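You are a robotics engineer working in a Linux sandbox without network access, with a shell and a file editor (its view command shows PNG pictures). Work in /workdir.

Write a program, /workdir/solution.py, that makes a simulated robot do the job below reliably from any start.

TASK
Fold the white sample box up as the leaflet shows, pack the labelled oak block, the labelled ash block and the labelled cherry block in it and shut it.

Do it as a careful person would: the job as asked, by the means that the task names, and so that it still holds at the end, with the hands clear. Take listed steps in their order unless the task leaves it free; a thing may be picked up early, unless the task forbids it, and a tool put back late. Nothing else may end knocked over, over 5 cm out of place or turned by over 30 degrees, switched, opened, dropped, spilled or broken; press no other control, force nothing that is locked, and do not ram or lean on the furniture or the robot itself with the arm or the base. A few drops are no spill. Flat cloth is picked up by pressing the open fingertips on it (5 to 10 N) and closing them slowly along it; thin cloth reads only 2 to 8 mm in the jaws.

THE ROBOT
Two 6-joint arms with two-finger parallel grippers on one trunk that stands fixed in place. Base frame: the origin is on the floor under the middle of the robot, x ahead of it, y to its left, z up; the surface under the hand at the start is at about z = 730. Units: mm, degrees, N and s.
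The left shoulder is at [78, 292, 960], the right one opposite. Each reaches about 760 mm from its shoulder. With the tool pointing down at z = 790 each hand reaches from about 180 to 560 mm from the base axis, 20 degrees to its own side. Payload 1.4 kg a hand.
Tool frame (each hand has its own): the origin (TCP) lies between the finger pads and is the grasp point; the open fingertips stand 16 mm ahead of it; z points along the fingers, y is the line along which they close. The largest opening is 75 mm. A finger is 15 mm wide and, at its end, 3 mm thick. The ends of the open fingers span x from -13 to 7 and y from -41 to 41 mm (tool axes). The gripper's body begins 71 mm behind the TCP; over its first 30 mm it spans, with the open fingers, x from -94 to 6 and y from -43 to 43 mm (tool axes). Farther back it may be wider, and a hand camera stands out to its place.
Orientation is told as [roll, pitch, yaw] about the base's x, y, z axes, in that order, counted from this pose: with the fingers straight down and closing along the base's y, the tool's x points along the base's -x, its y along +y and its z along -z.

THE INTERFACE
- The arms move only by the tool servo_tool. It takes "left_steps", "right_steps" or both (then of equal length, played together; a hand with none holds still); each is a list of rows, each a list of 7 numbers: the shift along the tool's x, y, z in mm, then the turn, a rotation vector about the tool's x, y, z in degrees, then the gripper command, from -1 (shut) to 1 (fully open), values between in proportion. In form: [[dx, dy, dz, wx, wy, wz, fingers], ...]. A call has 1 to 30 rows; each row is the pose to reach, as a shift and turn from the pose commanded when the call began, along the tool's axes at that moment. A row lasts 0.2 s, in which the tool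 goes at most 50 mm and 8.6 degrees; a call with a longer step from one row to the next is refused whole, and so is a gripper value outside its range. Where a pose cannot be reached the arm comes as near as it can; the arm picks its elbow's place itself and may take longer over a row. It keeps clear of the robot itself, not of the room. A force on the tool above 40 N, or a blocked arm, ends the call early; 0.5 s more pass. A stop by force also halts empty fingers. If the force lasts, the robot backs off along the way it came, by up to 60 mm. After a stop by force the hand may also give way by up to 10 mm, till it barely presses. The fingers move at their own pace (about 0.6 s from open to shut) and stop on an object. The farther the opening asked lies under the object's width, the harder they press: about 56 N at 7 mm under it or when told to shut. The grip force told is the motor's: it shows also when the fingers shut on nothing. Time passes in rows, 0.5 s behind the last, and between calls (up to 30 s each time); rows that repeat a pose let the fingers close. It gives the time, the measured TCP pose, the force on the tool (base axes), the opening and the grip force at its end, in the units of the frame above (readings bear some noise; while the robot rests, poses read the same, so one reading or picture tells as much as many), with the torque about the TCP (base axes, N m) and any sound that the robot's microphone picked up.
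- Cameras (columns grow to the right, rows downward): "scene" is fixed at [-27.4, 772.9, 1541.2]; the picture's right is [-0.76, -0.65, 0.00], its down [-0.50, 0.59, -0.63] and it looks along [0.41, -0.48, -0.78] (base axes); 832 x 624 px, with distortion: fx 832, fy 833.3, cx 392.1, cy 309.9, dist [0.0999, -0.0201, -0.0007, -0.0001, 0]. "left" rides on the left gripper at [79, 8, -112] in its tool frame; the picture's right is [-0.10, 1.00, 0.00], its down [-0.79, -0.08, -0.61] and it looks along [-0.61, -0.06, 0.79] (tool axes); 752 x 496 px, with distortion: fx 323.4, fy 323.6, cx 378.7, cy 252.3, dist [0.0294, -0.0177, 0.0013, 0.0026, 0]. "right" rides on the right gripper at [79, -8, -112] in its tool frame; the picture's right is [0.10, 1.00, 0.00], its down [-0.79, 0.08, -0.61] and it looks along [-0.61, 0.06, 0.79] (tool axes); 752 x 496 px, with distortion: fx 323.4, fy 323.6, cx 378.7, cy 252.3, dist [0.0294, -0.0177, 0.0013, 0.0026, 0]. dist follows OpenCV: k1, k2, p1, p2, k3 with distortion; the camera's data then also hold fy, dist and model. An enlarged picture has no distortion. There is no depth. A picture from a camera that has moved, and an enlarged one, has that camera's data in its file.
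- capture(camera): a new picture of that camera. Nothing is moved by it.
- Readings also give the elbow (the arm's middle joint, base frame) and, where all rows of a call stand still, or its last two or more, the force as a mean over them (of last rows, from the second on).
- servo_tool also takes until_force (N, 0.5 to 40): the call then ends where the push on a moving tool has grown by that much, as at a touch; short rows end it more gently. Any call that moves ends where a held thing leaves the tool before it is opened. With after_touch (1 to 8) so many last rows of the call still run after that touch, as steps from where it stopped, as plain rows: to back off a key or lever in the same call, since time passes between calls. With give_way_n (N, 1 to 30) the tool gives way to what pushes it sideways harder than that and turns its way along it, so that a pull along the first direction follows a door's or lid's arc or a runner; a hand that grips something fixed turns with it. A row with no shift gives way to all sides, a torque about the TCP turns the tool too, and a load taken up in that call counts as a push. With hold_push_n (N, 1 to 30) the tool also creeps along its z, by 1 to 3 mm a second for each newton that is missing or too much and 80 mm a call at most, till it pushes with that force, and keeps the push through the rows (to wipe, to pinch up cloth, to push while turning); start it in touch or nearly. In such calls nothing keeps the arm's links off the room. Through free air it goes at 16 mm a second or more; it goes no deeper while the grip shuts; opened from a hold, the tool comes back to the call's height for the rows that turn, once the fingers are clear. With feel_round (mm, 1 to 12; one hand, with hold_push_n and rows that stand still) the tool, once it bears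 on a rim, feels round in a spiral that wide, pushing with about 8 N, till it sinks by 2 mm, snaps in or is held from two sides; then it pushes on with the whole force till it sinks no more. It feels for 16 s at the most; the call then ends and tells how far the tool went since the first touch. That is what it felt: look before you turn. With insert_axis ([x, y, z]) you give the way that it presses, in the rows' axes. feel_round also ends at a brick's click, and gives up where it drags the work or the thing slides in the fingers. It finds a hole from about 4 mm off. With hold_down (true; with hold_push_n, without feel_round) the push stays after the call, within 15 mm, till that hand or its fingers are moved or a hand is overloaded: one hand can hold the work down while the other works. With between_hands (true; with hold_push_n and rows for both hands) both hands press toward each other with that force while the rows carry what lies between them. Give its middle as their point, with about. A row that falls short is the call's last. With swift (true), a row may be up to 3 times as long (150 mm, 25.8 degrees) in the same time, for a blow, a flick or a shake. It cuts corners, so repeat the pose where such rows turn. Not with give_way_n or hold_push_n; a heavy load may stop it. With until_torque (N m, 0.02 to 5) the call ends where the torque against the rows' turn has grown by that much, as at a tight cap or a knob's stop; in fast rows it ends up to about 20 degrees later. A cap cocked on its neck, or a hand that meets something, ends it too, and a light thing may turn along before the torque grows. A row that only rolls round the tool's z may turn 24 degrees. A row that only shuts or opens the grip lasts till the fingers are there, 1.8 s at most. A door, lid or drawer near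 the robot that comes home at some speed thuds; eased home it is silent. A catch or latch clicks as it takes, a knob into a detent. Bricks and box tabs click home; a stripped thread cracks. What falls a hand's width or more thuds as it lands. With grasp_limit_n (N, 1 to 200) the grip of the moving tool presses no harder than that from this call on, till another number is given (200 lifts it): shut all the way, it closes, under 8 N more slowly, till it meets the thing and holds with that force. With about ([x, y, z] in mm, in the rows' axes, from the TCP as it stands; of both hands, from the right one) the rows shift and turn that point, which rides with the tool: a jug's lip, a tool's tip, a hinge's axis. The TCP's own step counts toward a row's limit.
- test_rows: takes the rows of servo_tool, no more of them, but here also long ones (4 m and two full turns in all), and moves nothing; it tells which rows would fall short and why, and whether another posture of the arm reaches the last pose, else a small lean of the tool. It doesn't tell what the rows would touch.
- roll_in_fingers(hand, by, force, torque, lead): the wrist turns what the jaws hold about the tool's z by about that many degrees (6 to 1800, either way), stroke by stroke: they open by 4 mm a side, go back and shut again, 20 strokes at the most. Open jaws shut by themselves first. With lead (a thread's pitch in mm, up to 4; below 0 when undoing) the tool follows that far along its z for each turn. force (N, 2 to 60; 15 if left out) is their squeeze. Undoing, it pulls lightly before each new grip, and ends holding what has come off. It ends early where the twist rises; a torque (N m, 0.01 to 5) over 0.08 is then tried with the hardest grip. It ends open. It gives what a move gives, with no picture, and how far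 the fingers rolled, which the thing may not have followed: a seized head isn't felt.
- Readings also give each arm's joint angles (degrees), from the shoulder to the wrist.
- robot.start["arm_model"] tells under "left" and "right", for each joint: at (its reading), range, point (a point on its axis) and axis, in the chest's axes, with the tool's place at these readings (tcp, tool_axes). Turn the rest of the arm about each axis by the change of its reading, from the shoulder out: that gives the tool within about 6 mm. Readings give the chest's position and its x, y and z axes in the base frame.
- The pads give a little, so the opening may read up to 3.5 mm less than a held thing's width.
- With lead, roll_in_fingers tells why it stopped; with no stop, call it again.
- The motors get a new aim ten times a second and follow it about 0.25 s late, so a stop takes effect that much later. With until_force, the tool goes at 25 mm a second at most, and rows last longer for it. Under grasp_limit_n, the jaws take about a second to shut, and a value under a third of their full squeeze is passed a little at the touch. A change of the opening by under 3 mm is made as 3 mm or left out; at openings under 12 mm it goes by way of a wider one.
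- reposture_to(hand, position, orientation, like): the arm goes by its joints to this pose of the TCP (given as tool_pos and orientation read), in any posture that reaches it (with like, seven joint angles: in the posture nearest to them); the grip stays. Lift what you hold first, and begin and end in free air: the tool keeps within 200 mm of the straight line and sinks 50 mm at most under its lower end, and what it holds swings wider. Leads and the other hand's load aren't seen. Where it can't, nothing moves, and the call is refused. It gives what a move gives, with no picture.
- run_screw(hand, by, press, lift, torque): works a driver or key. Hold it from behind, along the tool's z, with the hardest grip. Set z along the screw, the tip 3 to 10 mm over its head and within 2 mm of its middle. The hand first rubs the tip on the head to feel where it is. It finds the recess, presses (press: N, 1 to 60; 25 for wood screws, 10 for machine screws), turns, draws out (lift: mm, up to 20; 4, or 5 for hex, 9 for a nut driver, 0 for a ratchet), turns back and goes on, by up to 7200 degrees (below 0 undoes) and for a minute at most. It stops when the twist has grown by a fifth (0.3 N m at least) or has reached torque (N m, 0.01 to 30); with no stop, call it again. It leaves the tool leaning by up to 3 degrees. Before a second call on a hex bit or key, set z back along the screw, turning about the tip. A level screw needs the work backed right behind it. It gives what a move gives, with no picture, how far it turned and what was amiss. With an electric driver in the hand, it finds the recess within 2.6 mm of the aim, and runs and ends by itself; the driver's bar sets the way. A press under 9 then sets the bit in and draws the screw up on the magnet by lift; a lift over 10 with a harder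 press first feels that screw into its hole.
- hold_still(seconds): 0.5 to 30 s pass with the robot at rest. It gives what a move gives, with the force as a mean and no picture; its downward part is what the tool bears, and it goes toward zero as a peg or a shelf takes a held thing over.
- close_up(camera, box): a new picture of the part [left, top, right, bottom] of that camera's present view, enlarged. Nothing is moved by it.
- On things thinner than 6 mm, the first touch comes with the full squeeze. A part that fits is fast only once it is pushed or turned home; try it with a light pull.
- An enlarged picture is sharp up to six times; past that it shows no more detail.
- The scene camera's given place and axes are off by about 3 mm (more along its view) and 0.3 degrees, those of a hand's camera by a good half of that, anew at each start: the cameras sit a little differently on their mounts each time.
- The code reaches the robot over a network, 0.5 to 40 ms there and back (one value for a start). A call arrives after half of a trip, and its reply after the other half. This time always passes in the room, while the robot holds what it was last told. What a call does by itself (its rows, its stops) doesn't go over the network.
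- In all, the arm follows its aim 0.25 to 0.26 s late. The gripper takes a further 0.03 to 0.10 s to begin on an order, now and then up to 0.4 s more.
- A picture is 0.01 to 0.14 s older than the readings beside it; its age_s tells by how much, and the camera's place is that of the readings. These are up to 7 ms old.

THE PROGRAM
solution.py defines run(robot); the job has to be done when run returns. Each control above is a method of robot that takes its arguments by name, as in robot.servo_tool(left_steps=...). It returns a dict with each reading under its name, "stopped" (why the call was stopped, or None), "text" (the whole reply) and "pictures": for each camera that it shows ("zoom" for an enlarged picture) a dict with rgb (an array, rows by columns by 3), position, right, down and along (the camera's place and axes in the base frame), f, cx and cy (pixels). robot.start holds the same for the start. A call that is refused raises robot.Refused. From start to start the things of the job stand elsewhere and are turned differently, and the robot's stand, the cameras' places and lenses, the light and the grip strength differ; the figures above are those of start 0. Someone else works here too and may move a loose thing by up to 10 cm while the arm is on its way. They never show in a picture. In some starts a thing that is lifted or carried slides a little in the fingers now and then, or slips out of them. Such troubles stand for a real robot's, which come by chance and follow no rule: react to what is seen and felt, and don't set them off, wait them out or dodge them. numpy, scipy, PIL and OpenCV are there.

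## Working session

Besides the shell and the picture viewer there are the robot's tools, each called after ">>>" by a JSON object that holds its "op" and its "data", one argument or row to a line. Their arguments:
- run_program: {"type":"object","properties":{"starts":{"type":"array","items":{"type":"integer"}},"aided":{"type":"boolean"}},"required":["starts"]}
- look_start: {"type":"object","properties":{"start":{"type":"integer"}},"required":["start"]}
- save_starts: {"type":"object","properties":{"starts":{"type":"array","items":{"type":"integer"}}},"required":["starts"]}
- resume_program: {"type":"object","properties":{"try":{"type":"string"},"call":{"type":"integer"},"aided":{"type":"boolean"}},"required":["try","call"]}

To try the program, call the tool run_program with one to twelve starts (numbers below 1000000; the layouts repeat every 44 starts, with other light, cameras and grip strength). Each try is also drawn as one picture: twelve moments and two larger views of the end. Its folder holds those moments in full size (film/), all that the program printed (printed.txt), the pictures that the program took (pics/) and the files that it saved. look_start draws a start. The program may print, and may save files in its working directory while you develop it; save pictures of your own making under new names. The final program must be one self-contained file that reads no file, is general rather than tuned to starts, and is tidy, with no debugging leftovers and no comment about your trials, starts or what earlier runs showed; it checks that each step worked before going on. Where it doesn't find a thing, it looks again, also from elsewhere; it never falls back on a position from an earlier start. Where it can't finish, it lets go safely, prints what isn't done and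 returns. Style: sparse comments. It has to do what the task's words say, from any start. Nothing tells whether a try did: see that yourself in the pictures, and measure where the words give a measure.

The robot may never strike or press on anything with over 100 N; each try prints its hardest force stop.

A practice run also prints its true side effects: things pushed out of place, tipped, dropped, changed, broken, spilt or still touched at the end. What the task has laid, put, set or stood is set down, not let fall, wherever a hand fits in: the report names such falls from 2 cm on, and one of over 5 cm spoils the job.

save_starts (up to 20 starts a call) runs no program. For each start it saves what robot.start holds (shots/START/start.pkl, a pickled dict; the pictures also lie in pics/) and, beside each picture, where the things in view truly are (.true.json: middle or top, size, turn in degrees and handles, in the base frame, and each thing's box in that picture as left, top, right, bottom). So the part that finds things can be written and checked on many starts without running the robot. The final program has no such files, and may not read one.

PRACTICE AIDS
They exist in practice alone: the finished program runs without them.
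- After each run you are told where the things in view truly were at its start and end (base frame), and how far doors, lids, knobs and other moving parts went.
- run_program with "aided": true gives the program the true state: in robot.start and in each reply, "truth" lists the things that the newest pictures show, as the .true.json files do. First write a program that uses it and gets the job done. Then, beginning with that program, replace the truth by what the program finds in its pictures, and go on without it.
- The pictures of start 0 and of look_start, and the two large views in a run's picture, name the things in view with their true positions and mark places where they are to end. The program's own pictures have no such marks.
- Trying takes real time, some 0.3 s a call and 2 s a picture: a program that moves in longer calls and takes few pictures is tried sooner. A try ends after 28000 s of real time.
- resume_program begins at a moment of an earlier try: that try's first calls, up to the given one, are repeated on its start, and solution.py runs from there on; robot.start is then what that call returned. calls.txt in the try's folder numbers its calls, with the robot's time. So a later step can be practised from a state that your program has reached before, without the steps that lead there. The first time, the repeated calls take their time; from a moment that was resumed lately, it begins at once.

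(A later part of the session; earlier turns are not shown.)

>>> {"op": "resume_program", "data": {
  "try": "085_start5",
  "call": 455,
  "aided": true
}}

```text
start 5: the program ran to its end; ended at 968 s after 119 calls; force stops 0; side effects: none; picture: runs/088_start5/film.png
truly, at the start (base frame, mm): white sample box middle [422.0, 60.0, 731.0], turned 0.0 degrees; labelled oak block middle [519.0, -283.0, 751.0], turned -100.0 degrees; white sample box inside top [422.0, 61.0, 733.0], turned 0.0 degrees; labelled ash block middle [597.0, -298.0, 751.0], turned -100.0 degrees; labelled cherry block middle [676.0, -312.0, 751.0], turned -100.0 degrees; white sample box left side middle [301.0, 59.0, 731.0], turned to 0.0 degrees (shut 90.0, open 0.0); white sample box left front ear middle [302.0, -54.0, 731.0], turned to -0.0 degrees (shut 90.0, open 0.0); white sample box left back ear middle [300.0, 169.0, 731.0], turned to 0.0 degrees (shut 90.0, open 0.0); white sample box front wall middle [423.0, -51.0, 731.0], turned to -0.0 degrees (shut 90.0, open 0.0); white sample box wall top middle [423.0, -79.0, 731.0], turned to -0.0 degrees (shut 90.0, open 0.0); white sample box back wall middle [421.0, 170.0, 731.0], turned to -0.0 degrees (shut 90.0, open 0.0); white sample box inner wall middle [423.0, -105.0, 731.0], turned to -0.0 degrees (shut 90.0, open 0.0); white sample box left lid wing middle [309.0, 278.0, 731.0], turned to 0.0 degrees (shut 90.0, open 0.0); white sample box right side middle [542.0, 61.0, 731.0], turned to 0.0 degrees (shut 90.0, open 0.0); white sample box lid middle [420.0, 276.0, 731.0], turned to 0.0 degrees (shut 90.0, open 0.0); white sample box right front ear middle [543.0, -52.0, 731.0], turned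 to -0.0 degrees (shut 90.0, open 0.0)
truly, at the end (base frame, mm): white sample box middle [401.0, 82.0, 732.0], turned 18.0 degrees; labelled oak block middle [519.0, -283.0, 751.0], turned -100.0 degrees; white sample box inside top [400.0, 83.0, 733.0], turned 18.0 degrees; labelled ash block middle [597.0, -298.0, 751.0], turned -100.0 degrees; labelled cherry block middle [676.0, -312.0, 751.0], turned -100.0 degrees; white sample box left back ear middle [309.0, 138.0, 756.0], turned to 92.2 degrees (shut 90.0, open 0.0); white sample box left side middle [309.0, 51.0, 756.0], turned to 88.8 degrees (shut 90.0, open 0.0); white sample box wall top middle [427.0, 2.0, 780.0], turned to 79.9 degrees (shut 90.0, open 0.0); white sample box back wall middle [366.0, 187.0, 732.0], turned to -0.0 degrees (shut 90.0, open 0.0); white sample box left lid wing middle [227.0, 255.0, 732.0], turned to 0.3 degrees (shut 90.0, open 0.0); white sample box right back ear middle [441.0, 184.0, 756.0], turned to 88.2 degrees (shut 90.0, open 0.0); white sample box inner wall middle [426.0, 6.0, 757.0], turned to 99.1 degrees (shut 90.0, open 0.0); white sample box front wall middle [428.0, -1.0, 756.0], turned to 89.5 degrees (shut 90.0, open 0.0); white sample box lid middle [333.0, 287.0, 731.0], turned to -0.0 degrees (shut 90.0, open 0.0); white sample box right side middle [493.0, 112.0, 756.0], turned to 88.8 degrees (shut 90.0, open 0.0); white sample box lid flap middle [301.0, 383.0, 732.0], turned to 0.1 degrees (shut 90.0, open 0.0)
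truly, parts that move: white sample box left side turns from 90 (shut) to 0 (open) degrees: 0 at the start, 0 to 88.8 on the way, 88.8 at the end; white sample box left front ear turns from 90 (shut) to 0 (open) degrees: -0 at the start, -0 to 102.2 on the way, 89.6 at the end; white sample box left back ear turns from 90 (shut) to 0 (open) degrees: 0 at the start, 0 to 92.2 on the way, 92.2 at the end; white sample box front wall turns from 90 (shut) to 0 (open) degrees: -0 at the start, -0 to 91.9 on the way, 89.5 at the end; white sample box wall top turns from 90 (shut) to 0 (open) degrees: -0 at the start, -0 to 82.6 on the way, 79.9 at the end; white sample box back wall turns from 90 (shut) to 0 (open) degrees: -0 at the start, -0.9 to 1.9 on the way, -0 at the end; white sample box inner wall turns from 90 (shut) to 0 (open) degrees: -0 at the start, -0 to 110.4 on the way, 99.1 at the end; white sample box left lid wing turns from 90 (shut) to 0 (open) degrees: 0 at the start, 0 to 0.4 on the way, 0.3 at the end
n.py", line 2551, in run
    stage(cell, steps)  #D
    ~~~~~^^^^^^^^^^^^^
  File "solution.py", line 2625, in stage
    SPY.step=len(STEPS)-STEPS.index(steps[0]); note('==',steps[0][0],'t%.0f'%SPY.t,'cpu%.0f wall%.0f'%(time.process_time(),time.time()-T0)); checkpoint(c)
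                                                                                                                                             ~~~~~~~~~~^^^
  File "solution.py", line 2623, in checkpoint
    if LIMIT and SPY.n>LIMIT: raise KeyError('limit')
                              ^^^^^^^^^^^^^^^^^^^^^^^
KeyError: 'limit'
```

```bash
cd /workdir; cut -c1-190 runs/088_start5/log.txt | sed -n '/DO Roll/,/-- ck/p' | grep -v "  step\|glance"
```

```text
473 DO Roll front right [-40.0, 1.0, 20.0, 12.0] score 18 hold [ 0. 65.] [ 0.  -0.7 -0.7] -16.0 hold [ 72.  -82.5] [-0.3 -0.2 -0.9] -25.0 at [373.  75.  18.]
480    touch left -0.8 -0.8
500    wipe 0 g 52.4 0.2 [21.4 50.3] [-29.9  61. ] p16 fe+=107 inner=23 top=48 fe-=102
502    wipe 0 g 49.3 0.0 [17.7 46.5] [-30.5  57. ] p17 inner=30 top=52
504    wipe 0 g 45.3 0.0 [13.5 45.1] [-30.7  55. ] p18 inner=32
506    wipe 3 g 42.2 0.1 [10.5 43.5] [-30.8  52.5] p19 fe+=103 inner=34 top=56
508    wipe 6 g 38.1 0.0 [ 6.8 43. ] [-30.4  51. ] p20 side-=84
510    wipe 9 g 35.0 0.1 [ 3.7 42.6] [-30.5  50. ] p21 inner=40
512    wipe 12 g 35.0 0.0 [ 4.5 40.4] [-29.8  47.6] p22 inner=47 top=54
514    wipe 12 g 31.9 0.3 [ 2.6 40.2] [-28.7  46.3] p23 fe+=101 inner=54 top=51 fe-=100
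516    wipe 12 g 32.2 1.1 [ 2.6 17.2] [-29.2  22.2] p24 side+=88 fe+=90 front=88 inner=65 top=81 fe-=90 side-=88
518    wipe 6 g 21.7 18.4 [0.5 2.9] [-21.2   3.3] p25 inner=82
520    hard g 8.4 52.2 [2.1 5.2] [-6.3  5.3] p26 front=90 inner=110 top=70
529    held g 10.8 7.1 [-1.4 24.8] [-12.2  24.9] p29 inner=108 box(400, 83, 19, 2)
534    ridge g 10.5 5.6 [-2.1 25.3] [-12.5  25.4] p30 back=2 box(397, 84, 19, 7)
534    presser [ 71.7 -82.3  48.6] [-4.5, 0.5, 27.4]
536    stroked g 10.5 4.9 [-2.2  5.4] [-12.7   5.5] p31 back=0 box(396, 84, 20, 0)
538    stroked g 14.3 0.1 [-1.3 15.9] [-15.6  16. ] p32 
541    hard g 8.4 51.8 [-1.6 17.4] [-10.   17.4] p33 inner=110 box(400, 84, 19, 1)
544    held g 10.8 5.5 [-0.9 21.8] [-11.7  21.9] p34 inner=107
549    ridge g 10.8 5.7 [-1.1 22.1] [-11.9  22.2] p35 
549    presser [ 71.6 -79.2  47.8] [4.4, -0.5, 28.1]
551    stroked g 10.8 5.5 [-1.1 10.1] [-11.9  10.2] p36 
553    stroked g 13.6 0.1 [-1.4 14.8] [-15.   14.9] p37 
556    hard g 8.4 51.3 [-1.5 18.3] [-9.9 18.4] p38 inner=110
559    held g 9.3 8.4 [ 0.1 21.7] [-9.2 21.8] p39  box(401, 82, 18, 0)
562   !!  click, click
563    ridge g 9.3 8.9 [ 0.8 22. ] [-8.5 22. ] p40 inner=100 top=81 box(400, 82, 18, 2)
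563    presser [ 70.7 -78.7  44.9] [-2.9, 1.1, 27.6]
567    open g 24.2 0.0 [ 6.8 15.4] [-17.4  15.5] p41  box(401, 82, 18, 0)
574 check p44 t968 sup 625 0.90 err [-1.7  2.1  0.4] front~88.2+-0.9 inner~188.7+-7.3 |  BAD inner:189/179 fe-:120/90
574 == folding the lid's flaps t968 cpu52 wall309
574 -- ck
```

```bash
cd /workdir; ls; wc -l src/*
```

```text
__pycache__
cal0.pkl
exp
layouts.pkl
old
pics
runs
shots
solution.py
src
src_v1
src_v2
src_v3
src_v4
start0
tools
view
   195 src/cell.py
   357 src/core.py
    84 src/dbg.py
    94 src/dev0.py
    39 src/dev1.py
    91 src/find.py
   526 src/fold.py
   195 src/lid.py
    24 src/main.py
    80 src/model.py
   211 src/pack.py
   369 src/place.py
   187 src/plan.py
   327 src/see.py
  2779 total
```

```bash
cd /workdir; cat src/fold.py
```

```text
# ---------------------------------------------------------------- folding

# name: the crease's middle, the way out, the flap's width, and how far along the crease a hand may work
FLAPS = {'side+': ((96.5, 0), (1, 0), 47.0, 60), 'side-': ((-96.5, 0), (-1, 0), 47.0, 60),
         'wing+': ((92.2, 230), (1, 0), 39.5, 30), 'wing-': ((-92.2, 230), (-1, 0), 39.5, 30),
         'tuck': ((0, 297.2), (0, 1), 39.1, 50),
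         'front': ((0, -86.5), (0, -1), 99.5, 15), 'inner': ((0, -141.4), (0, -1), 44.6, 15)}


class Flap(Work):
    """Jaws across a crease whose flap lies on the table, the outer pad on the flap."""

    def __init__(self, cell, arm, name, shift, flip, lean, tilt):
        super().__init__(cell, arm, shift, flip, lean, tilt)
        crease, out, self.length, _ = FLAPS[name]
        self.name, self.out, self.lean, self.tilt = name, vec(*out, 0), lean, tilt
        self.axis = np.cross(UP, self.out)
        self.crease = vec(*crease, 0) + shift * self.axis
        self.R = leaning(np.degrees(np.arctan2(out[1], out[0])) + 90 * flip, lean)
        self.outer = np.sign(self.out @ self.R[:, 1])
        self.cost = abs(lean) / 3 + abs(shift) / 25

    @classmethod
    def ways(cls, cell, name, leans=(0,), tilts=(0,), span=None):
        span = span or FLAPS[name][3]
        return [cls(cell, arm, name, shift, flip, lean, tilt) for arm in cell.arms.values()
                for shift in np.linspace(-span, span, 5 if span > 30 else 3) for flip in (1, -1) for lean in leans for tilt in tilts]

    def aim(self, reach, height, tilt, width, push=0.0, lift=0.0, finger=1):
        """The outer (or inner) fingertip `reach` beyond the crease, the tool leaning outward by `tilt`."""
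        at = sole(self.lean) + vec(0, finger * self.outer * width / 2, 0)
        pose = placed(self.crease + self.out * reach + UP * height, rv(self.axis * tilt) @ self.R, at)
        return Aim(pose, UP * lift - self.out * push, at, width)

    def tip(self, finger=1):
        p = self.where(sole(self.lean) + vec(0, finger * self.outer * self.arm.read('opening') / 2, 0)) - self.crease
        return p @ self.out, p[2]

    def off_line(self, spots):
        return np.abs((spots - self.crease) @ self.axis)


class Pinch(Flap):
    """Squeezes the flap's edge against the inner finger's foothold and tips it up, so that it stays ajar."""
    PRESS, WIDTH, WIDEST, TILT, SHARE = 19.5, 66.0, 75.0, 19.0, 0.85

    def __init__(self, *manner):
        super().__init__(*manner)
        self.ajar, self.level, self.wide = max(0, self.cell.angles[self.name]), 0.0, self.WIDTH + 8
        self.inset = min(self.WIDTH - self.length * cos(self.ajar), 42)

    def straddle(self, inset, tilt, width, press=0.0, share=1.0, opening=None):
        """The inner finger stands `inset` behind the crease and bears that share of the press."""
        aim = self.aim(-inset, CARD, -tilt, width, finger=-1)
        at = aim.at * (1, 2 * share - 1, 1)
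        return pressing(aim._replace(at=at, opening=width if opening is None else opening), press)

    def flat(self, width, press, opening=None):
        return self.straddle(self.inset, self.level - np.degrees(CARD / width), width, press, self.SHARE, opening)

    def land(self):
        """Sets one fingertip on the card and the other on the table, and feels how level the jaws are."""
        self.touch(self.straddle(self.inset, -np.degrees(CARD / self.wide), self.wide, share=0.5), 12)
        self.level = np.degrees((self.tip()[1] - self.tip(-1)[1] + CARD) / self.wide)
        self.go(self.flat(self.wide, self.PRESS))

    def outline(self):
        return [lifted(self.straddle(self.inset, 0, self.wide), 45), self.straddle(self.inset, -3, self.wide, self.PRESS),
                self.straddle(self.inset, self.TILT + 1, self.WIDTH - 5, self.PRESS)]

    def run(self):
        L, ajar, press = self.length, self.ajar, self.PRESS
        self.land()
        self.go(self.flat(self.WIDTH, press, 0), hold=9, grasp_limit_n=12.5)
        told(self, 'shut')  #D
        if self.arm.read('opening') > self.WIDEST:
            self.inset -= self.arm.read('opening') - self.WIDEST + 2
            self.go(self.flat(self.WIDEST - 2, 7, self.WIDEST - 3), hold=4)
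            self.go(self.flat(self.WIDEST - 2, press, self.WIDEST - 3))
            told(self, 'slid')  #D
        held, foot, aims, tilt = self.arm.read('opening'), -self.tip(-1)[0], [], 0.0
        for angle in np.arange(ajar + 3, 90, 3):
            reach = held + L * (cos(angle) - cos(ajar)) + 1.5 * (sin(angle) - sin(ajar))
            height = L * sin(angle) - 1.5
            tilt = np.degrees(np.arctan2(height, reach) - np.arcsin(min(1, (L * sin(ajar) + 1.5) / np.hypot(reach, height))))
            aim = self.straddle(foot, self.level + tilt, reach * cos(tilt) + height * sin(tilt), press,
                                min(1, self.SHARE + (angle - ajar) / 20), 0)
            # A crease sets only with time, and the edge may slip off before the end.
            aims += [aim._replace(force=aim.force - 3 * self.out * min(1, (tilt + 3) / 15))] * (4 if angle > 17 else 1)
            if tilt > self.TILT:
                break
        if held > L - 4:
            self.go(*aims, hold=7)
            told(self, 'top', True)  #D
            self.go(self.straddle(foot + 1, tilt, min(75, self.arm.read('opening') + 10), 8),
                    self.straddle(foot + 1, tilt / 2, self.wide - 2, 5))
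        clear = self.straddle(foot + 1, 0, self.wide)
        self.go(pressing(clear, 3), lifted(clear, 6), lifted(self.straddle(foot - 8, 0, self.wide), 55))


class FrontPinch(Pinch):
    """The inner finger has to stand on the narrow wall top, or two creases share the bend and both spring back."""
    WIDTH, WIDEST, TILT = 54.0, 49.0, 33.0


class Nip(Pinch):
    """Shuts the jaws on a flap that is ajar: its edge stays on the outer pad while the hand rises with it."""
    PRESS, OVER, SLANT = 12.0, 110.0, 4.0

    def holding(self, angle, width, press=1.0):
        L, tilt = self.length, min(self.SLANT, 90 - angle)
        edge = vec(L * cos(angle) + 1.5 * sin(angle), 1.5 + L * sin(angle) - 1.5 * cos(angle))
        aim = self.aim(*(edge - L * sin(self.ajar) * vec(sin(tilt), cos(tilt))), tilt - self.level, width or CARD)
        return pressing(aim._replace(at=aim.at * (1, 0, 1), opening=width), press)

    def outline(self):
        return super().outline()[:2] + [self.holding(self.OVER, 0)]

    def run(self):
        reach, angles = self.length * cos(self.ajar), np.arange(self.ajar, 90 - self.SLANT)
        widths = (self.length * sin(self.ajar) * cos(angles + self.SLANT) + CARD) / sin(angles + self.SLANT)
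        self.land()
        self.go(self.flat(self.WIDTH, self.PRESS, self.WIDTH - 1), hold=2, grasp_limit_n=200)
        aims = [self.holding(self.ajar, width, 9) for width in np.linspace(61, reach, int((61 - reach) / 4) + 2)]
        for width in np.linspace(reach, 13, max(2, int((reach - 13) / 3.2) + 1))[1:]:
            angle = np.interp(-width, -widths, angles)
            aims += [self.holding(angle, width, np.interp(angle, (15, 40), (6, 2.5)))] * 2
        self.go(*aims, hold=1)
        self.go(*[self.holding(a, 0) for a in np.linspace(min(angle + 12, 90), 90, 6)], grasp_limit_n=50)
        self.go(*[self.holding(a, 0) for a in np.linspace(90, self.OVER, 4)], hold=17)
        told(self, 'over', True)  #D
        loose = self.holding(85, 0, 0)._replace(opening=50.0)
        self.go(self.holding(85, 0, 0))
        self.go(loose, loose, lifted(loose, 45), grasp_limit_n=200)


class Hook(Flap):
    """Lays a flap that stands half upright almost flat on its panel, so that it springs back upright."""
    MOMENT, OVER = 200.0, 172.0  # N mm that a crease takes; degrees

    def behind(self, angle, moment=0.0):
        r = self.length - 16
        return self.aim(r * cos(angle) + 1.5 * sin(angle), 1.5 + r * sin(angle) - 1.5 * cos(angle), 5, 30,
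                        moment / r * sin(angle), moment / r * cos(angle))

    def strain(self, spots):
        return self.off_line(spots) / 25

    def edge(self, gap):
        angle = self.cell.angles[self.name]
        return self.aim(self.length * cos(angle) + 18 * sin(self.tilt) + gap, self.length * sin(angle) - 18, self.tilt, 60)

    def outline(self):
        return [lifted(self.edge(12), 45), self.edge(12), self.behind(90, 200), self.behind(160, 300)]

    def run(self):
        ajar, over = self.cell.angles[self.name], self.OVER
        self.stand(self.edge(12), 0)
        self.go(self.edge(0), *[self.behind(angle, self.MOMENT * np.clip((angle - ajar) / (ajar + 15), 0, 1))
                                for angle in np.linspace(max(70, ajar + 10), over - 15, 6)], self.behind(over, 1.4 * self.MOMENT))
        self.cell.wait(5)
        told(self, 'over', True)  #D
        self.go(*[self.behind(a, m) for a, m in zip(np.linspace(over, 80, 5)[1:], self.MOMENT * vec(0.5, 0.2, 0, 0))],
                self.aim(22, self.length - 16, 5, 30), self.aim(22, 75, 5, 30), step=15)


class Tilt(Wall):
    """Bends a side that stands half upright inward, as far as its ears allow."""
    OVER = 144.0

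    def outline(self):
        return super().outline() + [self.aim(118), self.aim(self.OVER)]

    def run(self):
        self.take()
        self.go(*[pressing(self.aim(angle), 2) for angle in np.linspace(90, self.OVER, 10)[1:]], hold=2)
        self.cell.wait(5)
        told(self, 'over', True)  #D
        self.go(*map(self.aim, np.linspace(self.OVER, 96, 7)[1:]))
        self.leave()


def chain(front, top, inner, back=0.0):
    """Reach and height of the front wall's top and of a point `back` from the inner wall's edge, and that wall's slope."""
    slopes = np.cumsum((front, top, inner))
    points = np.cumsum(vec(48.2, 6.7, 44.6 - back)[:, None] * np.c_[cos(slopes), sin(slopes)], 0) + (0, 1.5)
    return points[0], points[2] + 1.5 * vec(sin(slopes[2]), -cos(slopes[2])), slopes[2]


class Raise(Flap):
    """Hooks the front wall up by its far edge, stands it up, and then grasps as deep as the wall top to crease that."""

    def riding(self, front, top, inner, push=0.0, gap=0.0):
        _, edge, slope = chain(front, top, inner)
        tip = edge - np.clip(chain(*self.rest())[1][1], 6, 15) * vec(sin(self.tilt), cos(self.tilt))
        lift = np.clip(min(200, 12 * slope) - push * edge[1], 0, 200) / edge[0] * (push > 0)
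        return self.aim(tip[0] + gap, max(tip[1], 0), self.tilt, 30, push, lift)

    def grasped(self, front, top, opening=0.0, load=0.0, depth=54.0):
        _, tip, slope = chain(front, top, 0, depth)
        return self.aim(*tip, 90 - slope, max(opening, 3), load * sin(front), load * cos(front))._replace(opening=opening)

    def strain(self, spots):
        return self.off_line(spots) / 25

    def rest(self):
        return vec(*(max(0, self.cell.angles[name]) for name in family('front')))

    def outline(self):
        start = self.riding(*self.rest(), gap=11)
        return [lifted(start, 40), start, self.riding(22, 14, 26, 4), self.grasped(44, 18, 14), self.grasped(84, 6, 14, 4.5),
                pressing(self.grasped(28, 74), 4)]

    def run(self):
        rest = self.rest()
        start = self.riding(*rest, gap=11)
        press = 3.0 * (apply(start.pose, start.at)[2] < 2)
        (self.touch if press else self.stand)(start, 2 * press)
        self.go(pressing(self.riding(*rest), press, -2 * self.out), pressing(self.riding(*rest), press, -5.5 * self.out), step=4)
        told(self, 'edge')  #D
        way = (((0, 3, 8), 6), ((1, 6, 11), 6), ((5, 9, 16), 5.5), ((12, 12, 21), 4.5), ((22, 14, 25), 3.7), ((34, 14, 25), 3.2))
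        self.go(*[self.riding(*np.maximum(rest, state), push) for state, push in way], step=8)
        told(self, 'up', True)  #D
        self.go(self.grasped(42, 26, 16, 4, 25), self.grasped(44, 18, 14, 4, 48), step=8, ease=True)
        self.arm.grip(0.0, hold=2, grasp_limit_n=50)
        told(self, 'grasp', True)  #D
        if self.arm.read('opening') < 1.2:
            raise Trouble('the front wall is not in the jaws')
        self.follow(*[self.grasped(*state, 0, 4, 46) for state in np.linspace((54, 15), (84, 6), 4)])
        self.cell.wait(3)
        told(self, 'stood', True)  #D
        self.go(self.grasped(78, 8, 0, 3, 46))
        self.go(self.grasped(78, 8, 14, 2.5, 46), self.grasped(78, 8, 14, 2.5, 55), step=4, hold=1)
        self.arm.grip(0.0, hold=2)
        # A light grip lets the fingertips give way where they reach beyond the crease.
        self.go(self.grasped(70, 16), hold=3, grasp_limit_n=14)
        told(self, 'deep', True)  #D
        self.go(*[pressing(self.grasped(*state), press) for *state, press in np.linspace((60, 28, 2), (28, 74, 4), 8)], hold=14)
        told(self, 'bent', True)  #D
        self.go(self.grasped(44, 42))
        loose = self.grasped(44, 42)._replace(opening=30.0)
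        self.go(loose, loose, loose._replace(pose=backed(loose.pose, 70)), grasp_limit_n=200)


class Roll(Flap):
    """The inner fingertip stands the front up and takes the inner wall over and down; then the jaws squeeze it home."""
    MOMENT, SNUG = 220.0, 9.6

    def behind(self, front, bend, off=0.0, load=1.0):
        top = min(0.75 * bend, 50)
        end, edge, slope = chain(front, top, bend - top)
        slope = max(slope, 95)
        tip = edge - np.interp(slope, (100, 150), (24, 20)) * vec(cos(slope), sin(slope)) + (2 * max(sin(slope), 0) + off, 0)
        push, lift = load * self.MOMENT * tip[::-1] / (tip @ tip)
        width = max(14, end[0] - tip[0] + np.interp(slope, (105, 140), (0, 24)))
        return self.aim(*tip, self.tilt, width, push, lift, finger=-1)

    def wiping(self, height, extra=0.0):
        """From the inner fingertip's height on down; the outer finger keeps it from slipping off the inner wall."""
        width = np.interp(height, (20, 30, 40, 50, 56, 62), (18, 23, 28, 34, 44, 52))
        return self.aim(max(1.5 - width, -30), max(height - 8, 12), np.interp(height, (28, 50), (0, self.tilt)), width,
                        np.interp(height, (20, 35), (0, 2.2)), -np.interp(height, (20, 35, 58, 66), (6, 9, 6, 3)) - extra, finger=-1)

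    def strain(self, spots):
        return self.off_line(spots) / 12

    def rest(self):
        return self.cell.angles['front'], bend_of(self.cell.angles, 'inner')

    def squeeze(self, width, press=0.0, opening=None, tilt=0.0, height=14.0):
        return pressing(self.aim(1.5, height, tilt, width), press)._replace(opening=width if opening is None else opening)

    def outline(self):
        start = self.behind(*self.rest(), 14, 0)
        return [lifted(start, 50), start, self.behind(70, 60), self.wiping(58), self.wiping(35, 4), self.squeeze(10, 9)]

    def perform(self, hold, ridge):
        super().perform(hold)
        seated = 7 < self.arm.read('opening') < 11 and self.seat(ridge)
        self.go(self.squeeze(10, 0, 24 if seated else 75), hold=2)
        told(self, 'open', True)  #D
        retreat(self.cell, self.arm, 70)

    def roll(self, front, bend):
        self.go(self.behind(front, bend, 14, 0), step=15, ease=True)
        self.arm.settle()
        self.go(self.behind(front, bend, 0, 0), step=8, grasp_limit_n=200)
        SPY.watch = self  #D
        self.follow(*[self.behind(front, bend, 0, load)
                      for front, bend, load in np.linspace((front + 6, bend + 10, 0.3), (89, min(bend + 30, 120), 1), 6)])
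        SPY.watch = None  #D
        extra = 0.0
        for _ in range(14):
            height = self.tip(-1)[1]
            if height < 19:
                break
            self.go(self.wiping(height, extra), step=4)
            told(self, 'wipe %d' % extra, True)  #D
            extra = min(extra + 3, 12) if self.tip(-1)[1] > height - 3 else extra / 2

    def run(self):
        self.roll(*self.rest())
        self.clamp()

    def clamp(self):
        """The tabs wedge on the base unless the hand eases upward as it squeezes."""
        for tilt in (0, 0, -3, 3, -3, 0, -6, 4, -6, 0):
            self.go(self.squeeze(10, -2, 0, tilt), hold=6, grasp_limit_n=200)
            told(self, 'hard', True)  #D
            if self.tip(-1)[1] > 26:
                self.go(self.squeeze(10, 2, 0), hold=6, grasp_limit_n=9)
                for press in (10, 14, 17, 20):
                    if self.tip(-1)[1] > 20:
                        self.go(self.squeeze(10, press, 0), hold=4, step=2)
                told(self, 'down', True)  #D
            elif self.arm.read('opening') < 11:
                break
        self.go(self.squeeze(10, 0, 0), grasp_limit_n=200)

    def latched(self):
        return self.cell.heard.count('click') > 1

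    def seat(self, ridge):
        """The other hand presses on the wall top, while the jaws hold the tabs over their slots and stroke them down."""
        cell, presser = self.cell, Work(self.cell, self.cell.other(self.arm))
        cell.angles.update(LATCHED)
        presser.arm.opening = ridge.opening
        travel(cell, presser.arm, cell.box @ lifted(ridge, 28).pose)
        presser.sight()
        for width in self.SNUG + vec(0, 0.7, -0.5, 1.4):
            self.go(self.squeeze(width, -3, height=17), hold=4)
            told(self, 'held', True)  #D
            presser.stand(ridge, -ridge.force[2])
            told(self, 'ridge', True); note('   presser', presser.where(ridge.at), presser.arm.read('force'))  #D
            for aim in (self.squeeze(width, 8, height=8), self.squeeze(14)):
                if not self.latched():
                    self.go(aim, hold=10, step=2)
                    told(self, 'stroked', True)  #D
            presser.step_off(ridge, 8)
            if self.latched():
                break
            self.clamp()
        retreat(cell, presser.arm, 50)
        return self.latched()


class Reroll(Roll):
    """For an inner wall that has stuck half way home."""

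    def outline(self):
        return [lifted(self.astride(), 55), self.astride(), self.squeeze(40, 6), self.squeeze(10, 9)]

    def astride(self):
        return self.aim(14, 14, 0, 66)

    def roll(self, front, bend):
        self.go(self.astride(), step=15, ease=True)
        self.go(self.squeeze(40), self.squeeze(24, 4), self.squeeze(18, 2), step=4, grasp_limit_n=200)


def on_ridge():
    """Shut jaws whose ends lie across the wall top."""
    aims = [Aim(placed((u, -82.5, 52), rv((0, tilt, 0)) @ leaning(heading, lean)), NONE, TIP, 0.0)
            for u in (-72, -50, 50, 72) for heading in (-115, -90, -65, 65, 90, 115)
            for lean in (-10, 0, 10) for tilt in range(-45, 46, 15)]
    return Holds(aims, 28.0, slice(-1, None), card_points(LATCHED, ['back']), 116.0)


# name: how far the ear is turned, and where it should come to rest. The front wall is to find its ears in its way,
# or it pushes them under the inner wall; the back wall is to find them out of its way.
EARS = {'back ear+': (165.0, 80), 'front ear+': (132.0, 60), 'back ear-': (165.0, 80), 'front ear-': (132.0, 60)}


class Ear(Work):
    """Grasps an ear from above and turns it round the end of its side wall."""

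    def __init__(self, cell, arm, name, flip, lean):
        super().__init__(cell, arm, flip, lean)
        # Where the fingers' broad side faces the crease, it comes up against the side wall.
        over = EARS[name][0]
        self.radius, self.over = (40.0, over) if flip > 0 else (47.0, min(over, 162.0 + lean))
        self.name, self.cost = name, abs(lean) / 3 + (over - self.over) / 2
        self.signs = np.sign(PANELS[name][3][0] + (0,))
        self.R = leaning(90 * flip * self.signs[1], lean)

    @classmethod
    def ways(cls, cell, name):
        return [cls(cell, arm, name, flip, lean) for arm in cell.arms.values() for flip in (1, -1) for lean in (0, -12, 12, 24)]

    def aim(self, angle, opening):
        grasp = placed(self.signs * (96.5, 83.2 + self.radius, 0) + 25 * UP, self.R)
        turn = about(self.signs * (96.5, 83.2, 0), UP * angle * self.signs[0] * self.signs[1])
        return Aim(turn @ grasp, NONE, TIP, opening)

    def astride(self, height):
        splay = 40 * cos(self.cell.angles[PANELS[self.name][0]])
        return moved(T(p=(self.signs[0] * splay, 0, height)), self.aim(self.cell.angles[self.name], 46))

    def strain(self, spots):
        return 400 / np.linalg.norm(spots - self.signs * (96.5, 83.2, 0), axis=1)

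    def outline(self):
        start = self.cell.angles[self.name]
        return [self.astride(45), self.astride(0)] + [self.aim(max(a, start), 3) for a in (55, 110, self.over)]

    def run(self):
        start, rest = self.cell.angles[self.name], 0.56 * self.over
        self.go(self.astride(32), ease=True)
        self.arm.settle()
        self.go(self.astride(0), step=12, ease=True)
        self.go(self.aim(start, 18))
        self.arm.grip(0.0, grasp_limit_n=35)
        told(self, 'grasp')  #D
        if self.arm.read('opening') < 1.2:
            raise Trouble('the ear is not in the jaws')
        self.go(*[self.aim(a, 0.0) for a in np.linspace(start, self.over, 12)[1:]], hold=22, turn=8)
        told(self, 'over', True)  #D
        self.go(*[self.aim(a, 0.0) for a in np.linspace(self.over, rest, 5)[1:]], turn=8)
        self.go(self.aim(rest, 24), self.aim(rest, 24), lifted(self.aim(rest, 24), 50), step=15)


BASE_SPOTS = [(u, v) for u in (-25, 0, 25) for v in (-45, 0, 45)]
BACK_SPOTS = [(u, v) for u in (-25, 0, 25) for v in (25, 50, 65)]
EAR_SPOTS = BASE_SPOTS + [(-60, -165), (0, -165), (60, -165), (-40, 170), (40, 170)]
LATCHED = {'front': 90.0, 'top': 88.0, 'inner': 92.0, 'front ear+': 90.0, 'front ear-': 90.0, 'side+': 90.0, 'side-': 90.0}


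def bend(cell, name, stroke, goal, least):
    """Works at a crease till it rests at the goal, or till some strokes have gained nothing."""
    cell.failures.clear()
    while cell.angles[name] < goal and cell.failures.total() < (8 if cell.angles[name] < least else 2):
        before = cell.angles[name]
        stroke(cell, name)
        if cell.angles[name] < before + 1.5:
            cell.failures[cell.chosen] += 1
    if cell.angles[name] < least:
        raise Trouble('a flap keeps springing back')


def curling(cell, name):
    return Job(cell, (Pinch if cell.angles[name] < 11 else Nip).ways(cell, name), family(name))


def curl(cell, name):
    perform(cell, curling(cell, name), [name])


def side_stroke(cell, name):
    if cell.angles[name] < 48:
        curl(cell, name)
    else:
        perform(cell, Job(cell, Tilt.ways(cell, name, range(-45, 46, 15)), family(name)), family(name))


def ear_stroke(cell, name):
    moving, sweep = [name, PANELS[name][0]], [{name: a} for a in (0, 60, 100, 150)]
    perform(cell, Job(cell, Ear.ways(cell, name), moving, sweep, standing_on(EAR_SPOTS, 12.0)), moving, 6.0)


def tuck_stroke(cell, name):
    if cell.angles[name] < 44:
        curl(cell, name)
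    else:
        perform(cell, Job(cell, Hook.ways(cell, name, (0, -10, 10), (22, 8)), [name], [{name: a} for a in (60, 100, 150)],
                          standing_on(BASE_SPOTS, 18.0)), [name])


def fold_sides(cell):
    for name in sorted(('side+', 'side-'), key=lambda name: -curling(cell, name).rate(cell.box).score):
        bend(cell, name, side_stroke, 76, 68)


def fold_ears(cell):
    for name, (_, goal) in EARS.items():
        bend(cell, name, ear_stroke, goal, goal - 12)


def square_sides(cell):
    for name in ('side+', 'side-'):
        if cell.angles[name] < 78:
            perform(cell, Job(cell, Wall.ways(cell, name, (-30, -15, 0, 15, 30)), family(name)), [name], 0.0)


def raise_front(cell):
    def raising():
        return Job(cell, Raise.ways(cell, 'front', (0, -10, 10), (14,)), moving, [{'front': 35, 'top': 16, 'inner': 30}],
                   standing_on(BACK_SPOTS, 14.0))
    moving = family('front')
    cell.failures.clear()
    while cell.failures.total() < 6:
        if sum(cell.angles[name] for name in moving) < 10 + 4 * cell.failures.total():
            perform(cell, Both(Job(cell, FrontPinch.ways(cell, 'inner'), moving), raising()), ['inner'], 8.0)
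        if perform(cell, raising(), ['front', 'inner']) and cell.angles['front'] > 18:
            return
        cell.failures[cell.chosen] += 1
    raise Trouble('the front wall keeps springing back')


def roll_front(cell):
    cell.failures.clear()
    cell.heard = ''
    for _ in range(6):
        if cell.angles['front'] < 15:
            raise_front(cell)
        stuck = cell.angles['front'] > 75
        if stuck:
            cell.angles.update(top=50.0, inner=110.0)
        else:
            square_sides(cell)
        works = (Reroll if stuck else Roll).ways(cell, 'front', (0, -10, 10, -20, 20), (12,), 40)
        perform(cell, Job(cell, works, family('front') + ['front ear+', 'front ear-'], [{'front': 85, 'top': 30, 'inner': 60}],
                          standing_on(BACK_SPOTS, 16.0), on_ridge()), ['front', 'inner'])
        if abs(cell.angles['front'] - 90) < 7 and cell.heard.count('click') > 1:
            cell.angles.update(LATCHED)
            cell.locked.update(LATCHED)
            return
        cell.failures[cell.chosen] += 1
    raise Trouble('the tabs stay out of their slots')


def fold_lid_flaps(cell):
    """The wings are left splayed: they hold the lid shut by bearing on the side walls."""
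    for name in ('wing+', 'wing-'):
        bend(cell, name, curl, 48, 40)
    bend(cell, 'tuck', tuck_stroke, 93, 86)
```

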